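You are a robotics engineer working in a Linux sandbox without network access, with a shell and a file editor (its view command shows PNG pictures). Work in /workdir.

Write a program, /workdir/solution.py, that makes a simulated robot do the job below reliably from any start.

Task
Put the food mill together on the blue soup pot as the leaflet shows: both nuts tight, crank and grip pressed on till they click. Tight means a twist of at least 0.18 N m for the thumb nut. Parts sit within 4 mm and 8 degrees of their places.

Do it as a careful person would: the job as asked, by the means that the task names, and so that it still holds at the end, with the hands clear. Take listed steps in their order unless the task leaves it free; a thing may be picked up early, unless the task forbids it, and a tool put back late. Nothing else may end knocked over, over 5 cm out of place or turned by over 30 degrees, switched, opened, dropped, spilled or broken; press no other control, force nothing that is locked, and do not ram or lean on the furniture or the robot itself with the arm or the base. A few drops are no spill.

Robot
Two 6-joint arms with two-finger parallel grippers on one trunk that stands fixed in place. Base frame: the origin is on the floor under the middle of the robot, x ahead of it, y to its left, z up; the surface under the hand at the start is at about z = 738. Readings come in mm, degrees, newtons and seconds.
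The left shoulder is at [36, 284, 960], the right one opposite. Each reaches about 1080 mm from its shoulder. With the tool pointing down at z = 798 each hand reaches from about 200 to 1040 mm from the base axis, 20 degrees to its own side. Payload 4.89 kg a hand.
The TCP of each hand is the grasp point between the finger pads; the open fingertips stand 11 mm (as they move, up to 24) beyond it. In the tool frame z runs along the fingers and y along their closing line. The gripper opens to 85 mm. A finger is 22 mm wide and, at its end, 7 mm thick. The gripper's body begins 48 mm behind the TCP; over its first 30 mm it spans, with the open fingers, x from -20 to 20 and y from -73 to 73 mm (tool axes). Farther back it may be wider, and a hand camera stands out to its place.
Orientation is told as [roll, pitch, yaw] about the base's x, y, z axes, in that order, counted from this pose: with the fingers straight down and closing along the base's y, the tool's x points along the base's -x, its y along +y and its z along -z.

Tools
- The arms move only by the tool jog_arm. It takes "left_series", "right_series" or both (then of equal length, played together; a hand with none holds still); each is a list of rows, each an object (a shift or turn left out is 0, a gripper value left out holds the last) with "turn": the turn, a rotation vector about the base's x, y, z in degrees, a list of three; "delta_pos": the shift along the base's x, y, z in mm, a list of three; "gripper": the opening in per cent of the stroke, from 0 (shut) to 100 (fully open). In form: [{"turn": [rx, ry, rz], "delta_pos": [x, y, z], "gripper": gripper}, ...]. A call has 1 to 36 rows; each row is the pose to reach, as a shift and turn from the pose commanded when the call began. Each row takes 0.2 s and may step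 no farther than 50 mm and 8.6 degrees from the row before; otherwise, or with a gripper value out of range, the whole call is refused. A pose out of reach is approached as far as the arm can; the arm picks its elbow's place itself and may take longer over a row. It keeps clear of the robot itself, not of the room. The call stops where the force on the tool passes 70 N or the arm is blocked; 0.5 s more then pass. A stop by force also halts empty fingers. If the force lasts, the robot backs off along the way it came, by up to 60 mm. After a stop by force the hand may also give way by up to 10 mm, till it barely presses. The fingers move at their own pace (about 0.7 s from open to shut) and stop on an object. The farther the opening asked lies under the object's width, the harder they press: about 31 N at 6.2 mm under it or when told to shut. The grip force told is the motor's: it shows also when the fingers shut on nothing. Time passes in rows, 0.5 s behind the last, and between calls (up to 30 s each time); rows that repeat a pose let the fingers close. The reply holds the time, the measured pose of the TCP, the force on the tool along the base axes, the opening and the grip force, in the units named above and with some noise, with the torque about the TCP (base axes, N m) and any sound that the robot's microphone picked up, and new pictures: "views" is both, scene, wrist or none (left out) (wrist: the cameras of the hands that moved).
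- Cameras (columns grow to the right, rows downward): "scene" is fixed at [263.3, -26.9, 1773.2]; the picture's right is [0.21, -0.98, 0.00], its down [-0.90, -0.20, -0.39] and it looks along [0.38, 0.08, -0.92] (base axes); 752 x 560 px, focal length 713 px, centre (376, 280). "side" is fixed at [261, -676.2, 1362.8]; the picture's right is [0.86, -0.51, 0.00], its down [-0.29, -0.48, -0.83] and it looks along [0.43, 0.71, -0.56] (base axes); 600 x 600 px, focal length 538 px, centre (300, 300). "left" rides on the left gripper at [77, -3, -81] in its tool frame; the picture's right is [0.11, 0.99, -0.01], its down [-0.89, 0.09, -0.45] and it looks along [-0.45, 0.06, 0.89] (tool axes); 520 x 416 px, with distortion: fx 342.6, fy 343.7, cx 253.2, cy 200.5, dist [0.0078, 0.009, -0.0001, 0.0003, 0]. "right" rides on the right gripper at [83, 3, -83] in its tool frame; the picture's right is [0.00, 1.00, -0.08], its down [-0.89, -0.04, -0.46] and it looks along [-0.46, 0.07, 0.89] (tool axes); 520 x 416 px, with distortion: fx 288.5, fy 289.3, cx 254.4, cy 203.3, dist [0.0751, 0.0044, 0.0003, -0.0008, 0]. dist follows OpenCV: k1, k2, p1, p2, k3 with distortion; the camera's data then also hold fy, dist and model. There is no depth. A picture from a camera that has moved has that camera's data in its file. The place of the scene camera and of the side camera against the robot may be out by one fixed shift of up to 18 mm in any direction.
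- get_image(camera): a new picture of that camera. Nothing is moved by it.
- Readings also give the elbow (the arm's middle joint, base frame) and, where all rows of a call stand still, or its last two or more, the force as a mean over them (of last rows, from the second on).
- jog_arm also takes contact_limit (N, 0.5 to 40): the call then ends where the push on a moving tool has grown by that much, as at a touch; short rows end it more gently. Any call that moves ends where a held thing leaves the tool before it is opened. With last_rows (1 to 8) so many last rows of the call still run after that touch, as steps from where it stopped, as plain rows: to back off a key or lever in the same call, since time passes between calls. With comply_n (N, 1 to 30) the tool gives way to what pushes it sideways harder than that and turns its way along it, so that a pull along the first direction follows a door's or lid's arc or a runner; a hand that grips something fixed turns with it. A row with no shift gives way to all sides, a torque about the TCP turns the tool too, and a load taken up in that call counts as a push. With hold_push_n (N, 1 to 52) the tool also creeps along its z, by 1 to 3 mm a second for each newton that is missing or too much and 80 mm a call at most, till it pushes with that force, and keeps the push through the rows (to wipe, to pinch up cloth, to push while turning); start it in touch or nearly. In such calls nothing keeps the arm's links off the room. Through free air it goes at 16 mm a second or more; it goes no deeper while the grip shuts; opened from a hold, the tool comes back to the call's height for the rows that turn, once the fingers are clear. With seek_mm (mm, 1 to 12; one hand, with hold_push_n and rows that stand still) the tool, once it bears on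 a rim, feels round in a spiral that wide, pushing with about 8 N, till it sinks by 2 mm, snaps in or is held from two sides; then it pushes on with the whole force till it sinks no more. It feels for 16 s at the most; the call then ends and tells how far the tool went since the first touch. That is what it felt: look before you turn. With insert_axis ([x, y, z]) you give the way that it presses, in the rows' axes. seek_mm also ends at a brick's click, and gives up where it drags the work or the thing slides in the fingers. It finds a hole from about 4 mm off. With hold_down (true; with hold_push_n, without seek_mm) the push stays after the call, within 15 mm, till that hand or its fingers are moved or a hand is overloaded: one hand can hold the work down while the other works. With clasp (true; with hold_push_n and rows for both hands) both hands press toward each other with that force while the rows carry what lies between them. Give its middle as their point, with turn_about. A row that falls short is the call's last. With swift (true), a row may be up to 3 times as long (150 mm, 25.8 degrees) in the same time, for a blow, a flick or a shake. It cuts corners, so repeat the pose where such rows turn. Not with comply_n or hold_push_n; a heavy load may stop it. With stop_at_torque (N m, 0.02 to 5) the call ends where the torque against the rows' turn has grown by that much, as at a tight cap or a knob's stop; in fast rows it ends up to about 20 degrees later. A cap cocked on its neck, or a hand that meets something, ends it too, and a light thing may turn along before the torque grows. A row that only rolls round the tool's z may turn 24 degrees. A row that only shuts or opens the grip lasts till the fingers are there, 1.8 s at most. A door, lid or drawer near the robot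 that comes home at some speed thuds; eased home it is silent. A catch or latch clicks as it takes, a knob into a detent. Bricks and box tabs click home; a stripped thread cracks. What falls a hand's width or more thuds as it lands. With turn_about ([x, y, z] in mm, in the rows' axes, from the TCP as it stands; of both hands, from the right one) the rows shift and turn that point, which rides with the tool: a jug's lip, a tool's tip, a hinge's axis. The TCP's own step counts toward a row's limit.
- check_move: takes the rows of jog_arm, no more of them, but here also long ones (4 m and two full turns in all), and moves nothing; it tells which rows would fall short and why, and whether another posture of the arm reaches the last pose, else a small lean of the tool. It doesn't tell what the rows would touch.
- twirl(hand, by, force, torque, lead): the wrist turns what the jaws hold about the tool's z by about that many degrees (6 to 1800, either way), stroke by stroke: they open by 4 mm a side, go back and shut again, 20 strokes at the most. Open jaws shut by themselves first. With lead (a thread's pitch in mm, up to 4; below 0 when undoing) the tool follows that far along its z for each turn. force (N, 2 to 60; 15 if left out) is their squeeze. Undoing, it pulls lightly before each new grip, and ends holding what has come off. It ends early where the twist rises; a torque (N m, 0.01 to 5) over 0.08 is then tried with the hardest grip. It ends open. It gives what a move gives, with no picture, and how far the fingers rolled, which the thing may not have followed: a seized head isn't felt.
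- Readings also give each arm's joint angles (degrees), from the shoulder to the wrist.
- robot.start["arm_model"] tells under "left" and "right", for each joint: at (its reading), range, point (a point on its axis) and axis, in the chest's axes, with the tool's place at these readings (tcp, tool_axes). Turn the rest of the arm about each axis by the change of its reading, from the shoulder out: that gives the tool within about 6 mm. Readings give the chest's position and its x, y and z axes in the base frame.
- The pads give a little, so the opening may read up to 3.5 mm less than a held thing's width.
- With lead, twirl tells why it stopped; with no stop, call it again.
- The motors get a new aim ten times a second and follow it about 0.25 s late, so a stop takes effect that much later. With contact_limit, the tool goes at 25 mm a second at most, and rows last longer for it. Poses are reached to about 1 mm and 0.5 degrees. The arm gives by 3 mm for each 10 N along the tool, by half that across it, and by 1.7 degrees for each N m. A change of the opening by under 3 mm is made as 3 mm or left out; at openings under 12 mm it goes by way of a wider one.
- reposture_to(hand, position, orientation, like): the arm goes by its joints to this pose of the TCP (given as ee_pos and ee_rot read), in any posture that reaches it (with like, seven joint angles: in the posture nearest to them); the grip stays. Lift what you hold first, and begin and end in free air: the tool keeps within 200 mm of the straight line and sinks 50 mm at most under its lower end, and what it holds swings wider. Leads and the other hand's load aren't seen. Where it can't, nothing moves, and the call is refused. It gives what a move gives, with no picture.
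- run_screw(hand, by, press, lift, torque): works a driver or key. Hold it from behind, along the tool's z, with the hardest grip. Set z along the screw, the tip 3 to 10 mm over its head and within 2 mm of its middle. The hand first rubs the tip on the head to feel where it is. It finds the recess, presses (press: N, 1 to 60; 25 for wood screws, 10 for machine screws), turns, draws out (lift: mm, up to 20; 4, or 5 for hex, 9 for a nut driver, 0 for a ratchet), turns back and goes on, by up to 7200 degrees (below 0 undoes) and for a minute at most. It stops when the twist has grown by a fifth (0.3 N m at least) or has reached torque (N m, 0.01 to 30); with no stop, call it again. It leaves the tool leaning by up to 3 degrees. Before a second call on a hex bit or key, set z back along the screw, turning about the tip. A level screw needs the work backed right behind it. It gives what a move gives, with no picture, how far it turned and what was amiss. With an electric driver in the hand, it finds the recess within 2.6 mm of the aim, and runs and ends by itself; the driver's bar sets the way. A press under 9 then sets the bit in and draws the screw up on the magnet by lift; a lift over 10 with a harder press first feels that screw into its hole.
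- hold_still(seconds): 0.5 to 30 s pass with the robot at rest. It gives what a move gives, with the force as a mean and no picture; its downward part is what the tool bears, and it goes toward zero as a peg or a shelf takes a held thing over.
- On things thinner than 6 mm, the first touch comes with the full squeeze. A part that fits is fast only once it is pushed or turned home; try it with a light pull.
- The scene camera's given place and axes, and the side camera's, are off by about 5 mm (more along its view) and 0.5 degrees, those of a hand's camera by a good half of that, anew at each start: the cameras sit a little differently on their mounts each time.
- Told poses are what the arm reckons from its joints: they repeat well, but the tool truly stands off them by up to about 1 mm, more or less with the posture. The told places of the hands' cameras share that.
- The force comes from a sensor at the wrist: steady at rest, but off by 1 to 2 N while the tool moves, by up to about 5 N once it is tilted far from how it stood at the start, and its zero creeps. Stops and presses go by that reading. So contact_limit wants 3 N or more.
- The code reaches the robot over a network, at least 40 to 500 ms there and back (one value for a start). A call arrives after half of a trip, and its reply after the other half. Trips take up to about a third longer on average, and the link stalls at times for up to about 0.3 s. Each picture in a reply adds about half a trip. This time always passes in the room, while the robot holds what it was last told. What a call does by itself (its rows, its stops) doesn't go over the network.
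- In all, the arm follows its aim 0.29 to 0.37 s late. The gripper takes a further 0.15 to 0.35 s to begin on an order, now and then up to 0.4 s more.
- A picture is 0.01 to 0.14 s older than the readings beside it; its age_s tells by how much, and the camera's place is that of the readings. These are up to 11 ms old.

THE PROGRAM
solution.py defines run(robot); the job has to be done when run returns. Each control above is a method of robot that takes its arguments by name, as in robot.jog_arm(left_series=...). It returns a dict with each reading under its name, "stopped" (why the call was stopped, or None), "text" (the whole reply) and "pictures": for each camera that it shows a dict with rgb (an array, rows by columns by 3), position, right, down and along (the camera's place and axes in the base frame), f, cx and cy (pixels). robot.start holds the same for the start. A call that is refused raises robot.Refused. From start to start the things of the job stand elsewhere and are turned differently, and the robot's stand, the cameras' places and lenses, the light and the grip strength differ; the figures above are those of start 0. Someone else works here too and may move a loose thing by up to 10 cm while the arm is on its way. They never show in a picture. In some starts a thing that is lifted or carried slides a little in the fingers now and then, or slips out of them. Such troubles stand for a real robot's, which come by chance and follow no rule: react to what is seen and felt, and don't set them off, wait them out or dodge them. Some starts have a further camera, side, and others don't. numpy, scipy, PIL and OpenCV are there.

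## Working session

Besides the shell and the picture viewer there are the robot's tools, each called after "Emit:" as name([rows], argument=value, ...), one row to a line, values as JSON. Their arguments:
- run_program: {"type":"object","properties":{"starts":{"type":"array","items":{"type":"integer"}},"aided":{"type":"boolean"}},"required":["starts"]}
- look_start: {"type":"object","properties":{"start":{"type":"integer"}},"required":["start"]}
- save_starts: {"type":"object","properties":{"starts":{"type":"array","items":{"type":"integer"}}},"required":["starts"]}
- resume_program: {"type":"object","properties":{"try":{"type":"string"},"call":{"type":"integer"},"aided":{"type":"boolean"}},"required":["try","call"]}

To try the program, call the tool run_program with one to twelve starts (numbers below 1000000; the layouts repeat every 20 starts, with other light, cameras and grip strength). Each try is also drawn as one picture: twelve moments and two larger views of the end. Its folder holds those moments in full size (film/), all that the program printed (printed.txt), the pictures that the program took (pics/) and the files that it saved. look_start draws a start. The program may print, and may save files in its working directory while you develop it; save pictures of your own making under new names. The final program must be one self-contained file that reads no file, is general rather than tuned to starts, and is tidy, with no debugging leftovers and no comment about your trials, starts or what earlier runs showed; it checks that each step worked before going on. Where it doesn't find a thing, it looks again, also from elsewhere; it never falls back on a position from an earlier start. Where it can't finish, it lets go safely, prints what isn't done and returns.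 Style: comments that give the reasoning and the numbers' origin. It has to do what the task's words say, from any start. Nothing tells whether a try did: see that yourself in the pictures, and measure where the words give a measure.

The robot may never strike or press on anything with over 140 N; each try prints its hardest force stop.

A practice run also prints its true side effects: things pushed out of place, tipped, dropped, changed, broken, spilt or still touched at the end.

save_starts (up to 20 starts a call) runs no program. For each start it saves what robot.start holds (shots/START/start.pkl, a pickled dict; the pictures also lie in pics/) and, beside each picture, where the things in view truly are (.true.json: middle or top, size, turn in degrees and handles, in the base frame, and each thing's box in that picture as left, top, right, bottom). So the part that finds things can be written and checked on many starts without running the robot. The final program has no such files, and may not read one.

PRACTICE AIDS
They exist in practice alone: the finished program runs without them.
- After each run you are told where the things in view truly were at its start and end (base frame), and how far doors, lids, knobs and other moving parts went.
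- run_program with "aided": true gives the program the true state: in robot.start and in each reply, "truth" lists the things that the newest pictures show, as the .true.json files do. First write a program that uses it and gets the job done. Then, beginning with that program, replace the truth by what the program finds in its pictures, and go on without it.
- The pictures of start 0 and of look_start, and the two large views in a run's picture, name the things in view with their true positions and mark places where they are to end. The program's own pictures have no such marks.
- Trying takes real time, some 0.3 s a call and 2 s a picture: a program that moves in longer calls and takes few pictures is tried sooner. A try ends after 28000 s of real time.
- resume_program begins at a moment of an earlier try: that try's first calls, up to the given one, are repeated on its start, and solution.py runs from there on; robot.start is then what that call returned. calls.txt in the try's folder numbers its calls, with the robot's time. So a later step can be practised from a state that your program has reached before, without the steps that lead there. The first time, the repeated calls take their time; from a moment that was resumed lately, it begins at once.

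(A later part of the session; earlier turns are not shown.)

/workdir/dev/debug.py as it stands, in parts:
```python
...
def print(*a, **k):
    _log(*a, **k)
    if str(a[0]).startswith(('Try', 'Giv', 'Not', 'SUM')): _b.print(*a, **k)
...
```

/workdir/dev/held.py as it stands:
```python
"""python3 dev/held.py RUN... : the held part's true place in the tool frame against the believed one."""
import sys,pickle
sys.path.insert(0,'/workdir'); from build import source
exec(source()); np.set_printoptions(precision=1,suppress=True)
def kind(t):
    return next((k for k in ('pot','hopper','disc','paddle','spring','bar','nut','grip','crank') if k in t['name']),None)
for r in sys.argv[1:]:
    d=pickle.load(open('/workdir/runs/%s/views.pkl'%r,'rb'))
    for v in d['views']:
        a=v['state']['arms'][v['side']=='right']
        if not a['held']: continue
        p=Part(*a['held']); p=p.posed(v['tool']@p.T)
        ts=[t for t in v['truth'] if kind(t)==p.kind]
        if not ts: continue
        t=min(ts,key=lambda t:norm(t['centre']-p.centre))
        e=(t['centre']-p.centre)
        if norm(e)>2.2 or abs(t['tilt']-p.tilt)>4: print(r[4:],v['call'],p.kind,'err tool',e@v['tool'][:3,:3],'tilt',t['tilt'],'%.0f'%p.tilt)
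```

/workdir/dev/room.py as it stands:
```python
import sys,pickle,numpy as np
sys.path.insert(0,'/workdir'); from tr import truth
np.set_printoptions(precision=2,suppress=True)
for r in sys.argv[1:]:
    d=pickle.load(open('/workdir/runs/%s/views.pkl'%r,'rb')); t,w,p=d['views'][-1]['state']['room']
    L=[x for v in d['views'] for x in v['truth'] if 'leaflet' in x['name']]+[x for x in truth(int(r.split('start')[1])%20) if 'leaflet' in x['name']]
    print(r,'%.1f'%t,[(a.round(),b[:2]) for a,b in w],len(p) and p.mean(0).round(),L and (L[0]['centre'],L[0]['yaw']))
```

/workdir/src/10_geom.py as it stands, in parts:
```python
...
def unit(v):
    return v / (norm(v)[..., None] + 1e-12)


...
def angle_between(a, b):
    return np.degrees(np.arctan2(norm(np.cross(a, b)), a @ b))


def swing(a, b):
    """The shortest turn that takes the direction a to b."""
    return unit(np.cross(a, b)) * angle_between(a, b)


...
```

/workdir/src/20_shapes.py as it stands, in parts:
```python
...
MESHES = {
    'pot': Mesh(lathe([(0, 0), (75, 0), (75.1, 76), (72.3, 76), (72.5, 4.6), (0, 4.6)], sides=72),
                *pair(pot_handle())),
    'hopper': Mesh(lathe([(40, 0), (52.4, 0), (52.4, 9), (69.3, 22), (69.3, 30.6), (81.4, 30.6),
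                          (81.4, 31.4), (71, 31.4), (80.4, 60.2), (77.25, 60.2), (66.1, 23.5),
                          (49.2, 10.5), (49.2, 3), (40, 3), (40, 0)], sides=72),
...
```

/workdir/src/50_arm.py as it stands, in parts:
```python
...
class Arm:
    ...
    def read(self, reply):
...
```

View /tmp/v.png

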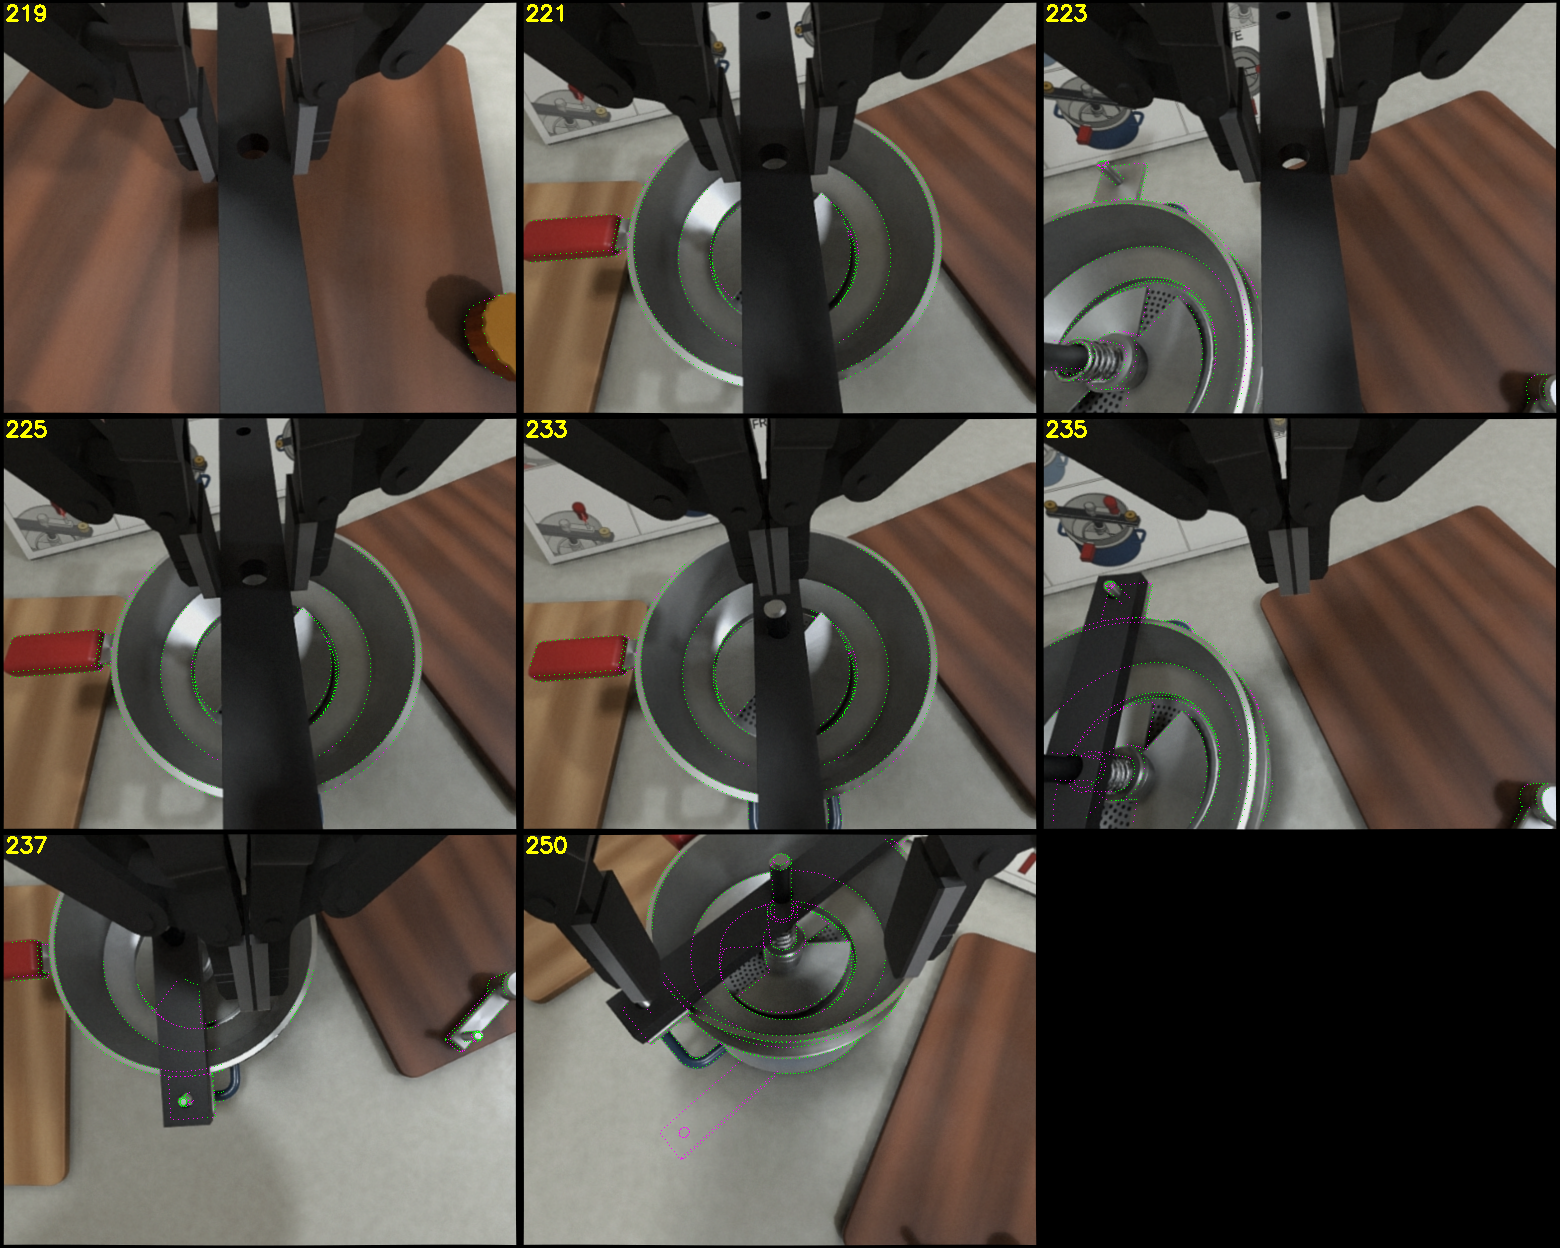

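```bash
cd /workdir && tail -12 runs/014_start11/calls.txt | cut -c1-200; tail -8 runs/014_start11/log.txt | cut -c1-160;  sed -n '/#363 /,$p' runs/014_start12/log.txt | sed -n '3,16p' | cut -c1-140; python3 dev/tv.py 014_start12 363 400 crank | cut -c1-220 | head -3;  python3 dev/tv.py 014_start2 199 275 hopper bar | cut -c1-220; grep -A1 "confirm" runs/014_start2/log.txt | sed -n '13,14p'
```

```text
261 571.6 s jog_arm
262 578.9 s jog_arm
263 579.0 s get_image
264 580.2 s jog_arm
265 581.4 s jog_arm
266 583.4 s jog_arm
267 584.4 s jog_arm
268 585.4 s jog_arm
269 587.4 s jog_arm
270 588.8 s jog_arm
271 595.3 s jog_arm
272 596.7 s jog_arm
LOCATE #254 t=555 cpu=57 nut[ 636.6 -249.   745.3] y-150.8 t55.7
    inspect nut[ 637.  -248.2  746. ] y-152.5 t54.1 0.85
    plan left cost 19 lean 0
TAKE #260 t=0 cpu=58 left nut[ 637.  -248.2  746. ] y-152.5 t54.1
      #265 jog_arm {'contact_limit': 5} ->   pos [533.0, -161.3, 938.3] F [-0.9, -1.5, -0.8] w 38.9 
CLEAR_HANDS #266 t=581 cpu=58
Giving up: row 1 steps farther than a row can; nothing moved. Not done: nut, nut, crank, grip.
SUM done 5 calls 273 pics 85 cpu 58
CLEAR_HANDS #363 t=915 cpu=66
CHECK_MILL #368 t=923 cpu=66
    follow #371 hopper True d [0.1 1.9 0. ] [-0.   0.  -0.9] 0.76/0.69
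    follow #371 crank False d [0. 0. 0.] [0. 0. 0.] 0.01/0.91
    search crank 1 0.55 crank[934.4  17.  741.4] y76.3 t23.6
PLACE #371 t=0 cpu=68 crank
LOCATE #371 t=0 cpu=68 crank[934.4  17.  741.4] y76.3 t23.6
    follow #373 hopper True d [0. 0. 0.] [-0. -0.  0.] 0.48/0.13
    follow #373 crank False d [0. 0. 0.] [0. 0. 0.] 0.28/1.00
    search crank 1 0.59 crank[917.5   7.2 746. ] y71.9 t17.7
    inspect crank[917.5   7.2 746. ] y71.9 t17.7 None
    search crank 0 0.00 None
    search crank 1 0.53 crank[931.6 156.6 741.4] y-97.3 t16.5
    inspect crank[931.6 156.6 741.4] y-97.3 t16.5 None
371 l [736.  69. 976.] crank[ 757 -165  759] y170 t0
373 l [859.  53. 937.] crank[ 757 -165  759] y170 t0
375 l [870.  -5. 863.] crank[ 757 -165  759] y170 t0
199 r [ 614. -150.  808.] hopper[685 122 837] y-177 t0 bar[ 614 -150  789] y-83 t0
208 l [671. 113. 981.] hopper[685 122 837] y-177 t0 bar[ 617 -136  764] y-89 t0
211 r [ 613. -135.  967.] hopper[685 122 837] y-177 t0 bar[ 617 -136  764] y-89 t0
213 r [ 628. -138.  915.] hopper[685 122 837] y-177 t0 bar[ 617 -136  764] y-89 t0
215 r [ 667. -142.  907.] hopper[685 122 837] y-177 t0 bar[ 617 -136  764] y-89 t0
217 r [ 618. -135.  828.] hopper[685 122 837] y-177 t0 bar[ 617 -136  764] y-89 t0
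223 r [ 617. -135.  808.] hopper[685 122 837] y-177 t0 bar[ 617 -136  788] y-89 t0
232 l [672. 116. 981.] hopper[685 122 837] y-177 t0 bar[ 617 -136  764] y-89 t0
235 r [ 613. -132.  959.] hopper[685 122 837] y-177 t0 bar[ 617 -136  764] y-89 t0
237 r [ 629. -135.  905.] hopper[685 122 837] y-177 t0 bar[ 617 -136  764] y-89 t0
239 r [ 669. -140.  898.] hopper[685 122 837] y-177 t0 bar[ 617 -136  764] y-89 t0
241 r [ 618. -135.  828.] hopper[685 122 837] y-177 t0 bar[ 617 -136  764] y-89 t0
247 r [ 617. -135.  808.] hopper[685 122 837] y-177 t0 bar[ 617 -136  789] y-89 t0
249 r [688.  91. 929.] hopper[685 122 837] y-177 t0 bar[688  91 906] y-166 t0
251 r [748. -29. 930.] hopper[685 122 837] y-177 t0 bar[748 -30 906] y-166 t1
253 r [688.  90. 929.] hopper[685 122 837] y-177 t0 bar[688  90 905] y-165 t0
263 r [696.  79. 996.] hopper[685 122 837] y-177 t0 bar[687  89 864] y-164 t0
265 r [681.  60. 993.] hopper[685 122 837] y-177 t0 bar[687  89 864] y-164 t0
269 r [ 493. -139.  970.] hopper[685 122 837] y-177 t0 bar[687  89 864] y-164 t0
271 r [ 500. -106.  825.] hopper[685 122 837] y-177 t0 bar[687  89 864] y-164 t0
273 r [ 530. -125.  821.] hopper[685 122 837] y-177 t0 bar[687  89 864] y-164 t0
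275 r [ 497. -136.  829.] hopper[685 122 837] y-177 t0 bar[687  89 864] y-164 t0
    confirm [0.82, 0.89] [1.  0.9] [-0.3  0.3  1. ]
    built bar[686.8  90.4 857. ] y15.6 t0.8 in pot bar[  0.   -0.3 108.6] y179.8 t0.8
```

```bash
cd /workdir && cat runs/014_*/log.txt | grep "  inspect" | awk '{k=$2; sub(/\[.*/,"",k); a[k]=a[k]" "$NF} END{for(k in a)print k,a[k]}'; cat runs/014_*/log.txt | grep -E "  search [a-z]+ 8 " | awk '{a[$2]=a[$2]" "$4} END{for(k in a)print k,a[k]}'; grep -E "held.*hopper" runs/014_start2/log.txt runs/014_start7/log.txt | cut -c10-130; tail -7 runs/014_start1/log.txt | cut -c1-130; sed -n '/^PLACE.*hopper/,/^PLACE.*disc/p' runs/014_start7/log.txt | grep -E "follow|search|confirm" | cut -c1-140
```

```text
nut  0.86 0.91 0.88 0.89 0.90 0.85 0.86 0.92 0.88 0.85 0.89 0.88 0.86 0.86 0.90 0.88 0.88 0.85 0.86 0.86 0.84 0.91 0.89 0.86
hopper  0.78 0.82 0.83 0.86 0.80 0.78 0.82 0.82 0.82 0.79 0.75
crank  0.73 0.73 None None None None 0.82 0.76 0.74 0.74 0.76 0.79
spring  0.83 0.83 0.81 0.82 0.83 0.81 0.82 0.87 0.72 0.71
paddle  0.84 0.76 0.75 0.87 0.79 0.79 0.82 0.83 0.84 0.86
disc  0.88 None 0.82 0.89 0.81 0.92 None None None 0.56 0.61 0.58 0.61 0.60 0.60 0.84 0.90 0.75 0.86 0.89
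grip  0.78 0.69 0.78 0.79 0.70 0.76 0.75 0.77 0.70 0.69
bar  0.85 0.88 0.85 0.92 0.88 0.89 0.90 0.91 0.90 0.78 0.87 0.91 0.87
nut  0.89 0.78 0.84 0.75 0.78 0.75 0.87 0.85 0.88 0.83 0.84 0.83 0.83 0.78 0.88 0.88 0.86 0.82 0.90 0.86 0.82 0.70 0.88 0.85
hopper  0.77 0.78 0.81 0.79 0.80 0.73 0.71 0.75 0.81 0.76 0.77 0.71
pot  0.79 0.76 0.65 0.65 0.77 0.75 0.68 0.73 0.70 0.81 0.73 0.71
crank  0.68 0.69 0.70 0.72 0.67 0.75 0.75 0.75 0.72 0.74 0.74 0.64
spring  0.78 0.70 0.77 0.80 0.84 0.85 0.71 0.77 0.88 0.73 0.70 0.69
disc  0.75 0.35 0.78 0.85 0.87 0.82 0.51 0.85 0.92 0.78 0.88 0.85
paddle  0.76 0.59 0.80 0.73 0.86 0.84 0.66 0.85 0.80 0.74 0.79 0.74
grip  0.67 0.75 0.65 0.76 0.68 0.67 0.55 0.67 0.80 0.58 0.65 0.59
bar  0.87 0.79 0.89 0.88 0.85 0.86 0.83 0.84 0.89 0.80 0.86 0.91
start2/log.txt:    held #65 hopper shift [-0.7  1.2 -0. ] turn [-0.4  0.1 -0.2] sup 0.34/0.54
start2/log.txt:    held #67 hopper shift [0.2 1.8 5.8] turn [-2.2 -1.  -1.6] sup 0.59/0.55
start2/log.txt:    held #69 hopper shift [ 3.9  0.9 -2.4] turn [-1.3 -1.8 -1. ] sup 0.68/0.56
start2/log.txt:    held #71 hopper shift [0.4 0.4 0.2] turn [-0.1  0.  -0.1] sup 0.74/0.56
start7/log.txt:    held #63 hopper shift [-0.   2.7  0.9] turn [-3.5  0.2 -0.9] sup 0.72/0.64
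start7/log.txt:    held #65 hopper shift [0.2 0.8 0.4] turn [-0.5  0.7 -0.5] sup 0.65/0.64
start7/log.txt:    held #67 hopper shift [-0.2 -0.5  0.2] turn [ 0.1 -0.1  0.2] sup 0.69/0.64
start7/log.txt:    held #69 hopper shift [0.2 0.3 0.2] turn [ 0.1 -0.   0.1] sup 0.70/0.64
    search disc 0 0.00 None
    search disc 0 0.00 None
    search disc 1 0.48 disc[1055.7 -333.8  742.5] y-127.7 t14.7
    inspect disc[1055.7 -333.8  742.5] y-127.7 t14.7 None
    search disc 1 0.68 disc[1243.  -186.4  781.1] y7.6 t141.0
Giving up: there is no room to look. Not done: hopper, disc, paddle, spring, bar, nut, nut, crank, grip.
SUM done 0 calls 56 pics 25 cpu 47
    follow #51 pot True d [0. 0. 0.] [0. 0. 0.] 0.58/0.12
    follow #57 hopper True d [-0.2  0.2  0.1] [ 0.2 -0.1 -0.1] 0.79/0.86
    follow #67 pot True d [0.8 0.8 0. ] [ 0.   0.  -0.2] 0.91/0.57 0.81/0.47
    follow #69 pot True d [-0.  -0.2  0. ] [ 0.  0. -0.] 0.76/0.35
    follow #79 pot True d [ 0.1 -0.9  0. ] [ 0.   0.  -0.6] 0.00/0.00 0.95/0.18
    confirm [0.77, 0.73] [0.9 1. ] [ 0.1 -0.4  0.4]
```

```bash
cd /workdir && python3 dev/tv.py 014_start7 70 330 hopper pot paddle bar | sed 's/^\([0-9]*\) . \[[^]]*\]/\1/' | awk '{k=$0; sub(/^[0-9]* /,"",k); if(k!=p && /pot/ && /hopper/)print; p=k}' | cut -c1-170 | head -24; python3 dev/tv.py 014_start2 65 71 hopper
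```

```text
77 pot[699  32 781] y-17 t0 hopper[708  63 828] y165 t0 paddle[ 787 -378  796] y-45 t0 bar[ 686 -248  757] y-54 t0
128 pot[699  32 781] y-17 t0 hopper[708  63 828] y165 t0 paddle[ 786 -378  821] y-45 t0 bar[ 686 -248  757] y-54 t0
130 pot[699  32 781] y-17 t0 hopper[708  63 828] y165 t0 paddle[790   2 926] y-13 t1 bar[ 686 -248  757] y-54 t0
132 pot[699  32 781] y-17 t0 hopper[708  63 828] y165 t0 paddle[700 152 925] y-13 t1 bar[ 686 -248  757] y-54 t0
134 pot[699  32 781] y-17 t0 hopper[708  63 828] y165 t0 paddle[700  32 865] y-14 t1 bar[ 686 -248  757] y-54 t0
142 pot[699  32 781] y-17 t0 hopper[708  63 828] y165 t0 paddle[701  31 838] y-13 t0 bar[ 686 -248  757] y-54 t0
195 pot[699  32 781] y-17 t0 hopper[708  63 828] y165 t0 paddle[701  31 838] y-13 t0 bar[ 686 -247  782] y-54 t0
197 pot[699  32 781] y-17 t0 hopper[708  63 828] y165 t0 paddle[701  31 838] y-13 t0 bar[730  32 901] y-15 t1
199 pot[699  32 781] y-17 t0 hopper[708  63 828] y165 t0 paddle[701  31 838] y-13 t0 bar[670 -88 901] y-15 t1
201 pot[699  32 781] y-17 t0 hopper[708  63 828] y165 t0 paddle[701  31 838] y-13 t0 bar[700  32 896] y-15 t0
211 pot[699  32 781] y-17 t0 hopper[708  63 828] y165 t0 paddle[701  31 838] y-13 t0 bar[700  31 855] y-15 t0
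271 pot[699  32 781] y-17 t0 hopper[710  63 828] y165 t0 paddle[703  30 838] y-14 t0 bar[702  31 855] y-16 t0
305 pot[700  32 781] y-16 t0 hopper[711  64 828] y164 t0 paddle[702  31 838] y-14 t0 bar[702  32 855] y-17 t0
65 l [721. 437. 849.] hopper[674 457 821] y33 t3
67 l [642. 129. 930.] hopper[682  93 900] y-173 t3
69 l [732.  39. 930.] hopper[772   3 899] y-173 t4
71 l [648. 163. 905.] hopper[686 123 877] y-176 t0
```

View /tmp/v.png

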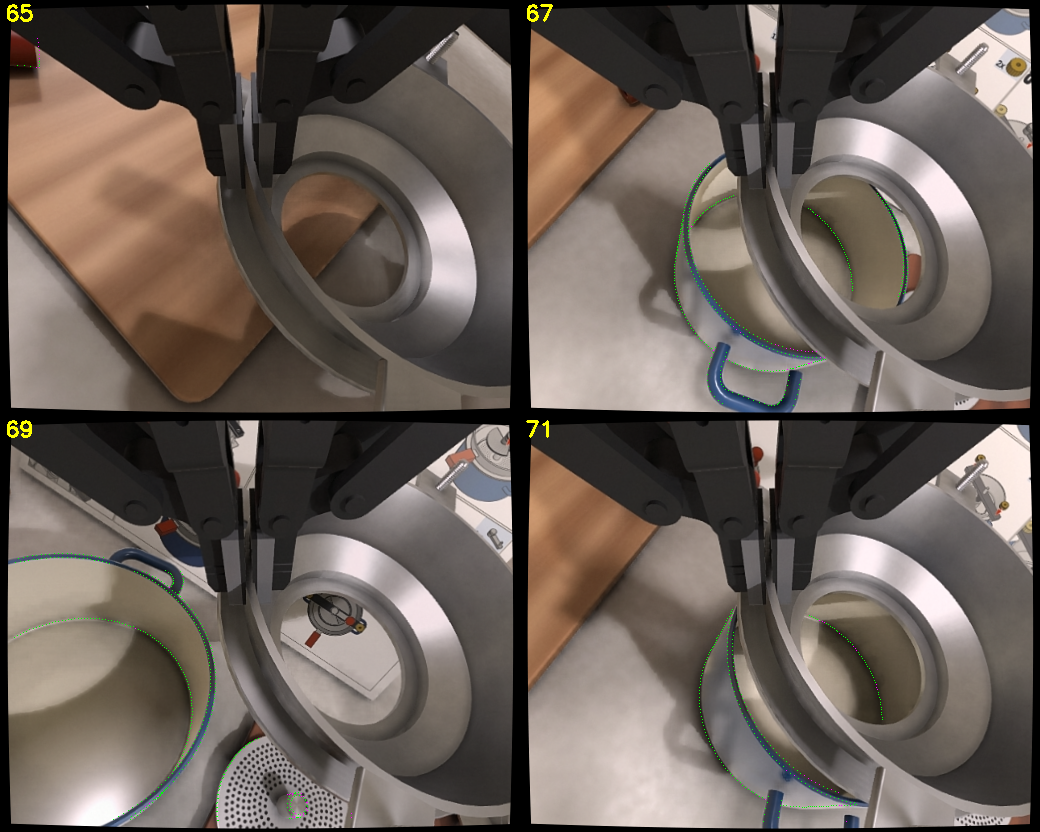

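```bash
cd /workdir
cat > /tmp/rests.py <<'E'
exec(open('/workdir/dev/lib.py').read())
from scipy.spatial import ConvexHull
for k in ('disc','paddle','crank','nut','grip','hopper'):
    m=MESHES[k]; q=m.faces; tri=np.r_[q[:,[0,1,2]],q[:,[0,2,3]]]; vol=np.einsum('ij,ij->i',tri[:,0],np.cross(tri[:,1],tri[:,2]))/6
    com=(vol[:,None]*tri.sum(1)/4).sum(0)/vol.sum(); P=np.unique(q.reshape(-1,3).round(2),axis=0); P=P[ConvexHull(P).vertices]-com
    rng=np.random.default_rng(0); res=[]
    for d in unit(rng.normal(size=(300,3))):
        for s in np.geomspace(.05,.002,60):
            c=unit(d+s*np.r_[np.zeros((1,3)),rng.normal(size=(40,3))]); d=c[(c@P.T).max(1).argmin()]
        for r in res:
            if angle_between(r[0],d)<6 or (k in('disc','nut','grip') and abs(r[0][2]-d[2])<.05): r[1]+=1; break
        else: res.append([d,1])
    print(k,com,[(swing(d,-Z).round().tolist() if d[2]<.9999 else 180,n) for d,n in sorted(res,key=lambda r:-r[1])[:7] if n>5])
E
python3 /tmp/rests.py; grep -h -A3 "follow.* pot True" runs/014_*/log.txt | grep -o "contact_limit': 5} -> stopped.*" | grep -o " w [0-9.]*" | tr '\n' ' '
```

```text
disc [-0.    0.    2.57] [([140.0, 71.0, -0.0], 151), ([-0.0, -0.0, 0.0], 142), (180, 7)]
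paddle [-0.    0.   22.88] [([0.0, 0.0, -0.0], 105), ([-9.0, -115.0, 0.0], 46), ([9.0, 115.0, -0.0], 40), ([-100.0, 61.0, 0.0], 10), ([52.0, -104.0, 0.0], 10), ([-118.0, -15.0, 0.0], 9), ([17.0, -114.0, 0.0], 8)]
crank [17.99  0.    8.23] [([-90.0, 6.0, 0.0], 82), ([0.0, 2.0, -0.0], 82), ([90.0, 6.0, -0.0], 77), ([9.0, -174.0, 0.0], 40), ([102.0, 9.0, -0.0], 6)]
nut [-0.    0.    8.68] [([42.0, -79.0, 0.0], 114), ([-0.0, 0.0, 0.0], 97), (180, 89)]
grip [-0.    0.   21.68] [([80.0, 24.0, -0.0], 257), ([-0.0, -0.0, 0.0], 17), ([176.0, 23.0, -0.0], 16), ([71.0, 133.0, -0.0], 10)]
hopper [ -0.   -11.93  31.82] [([0.0, -0.0, 0.0], 175), ([171.0, 0.0, -0.0], 111)]
 w 3.2  w 2.9  w 3.5  w 3.5  w 2.8  w 3.4  w 3.6  w 3.2  w 3.6  w 3.2  w 3.6 
```

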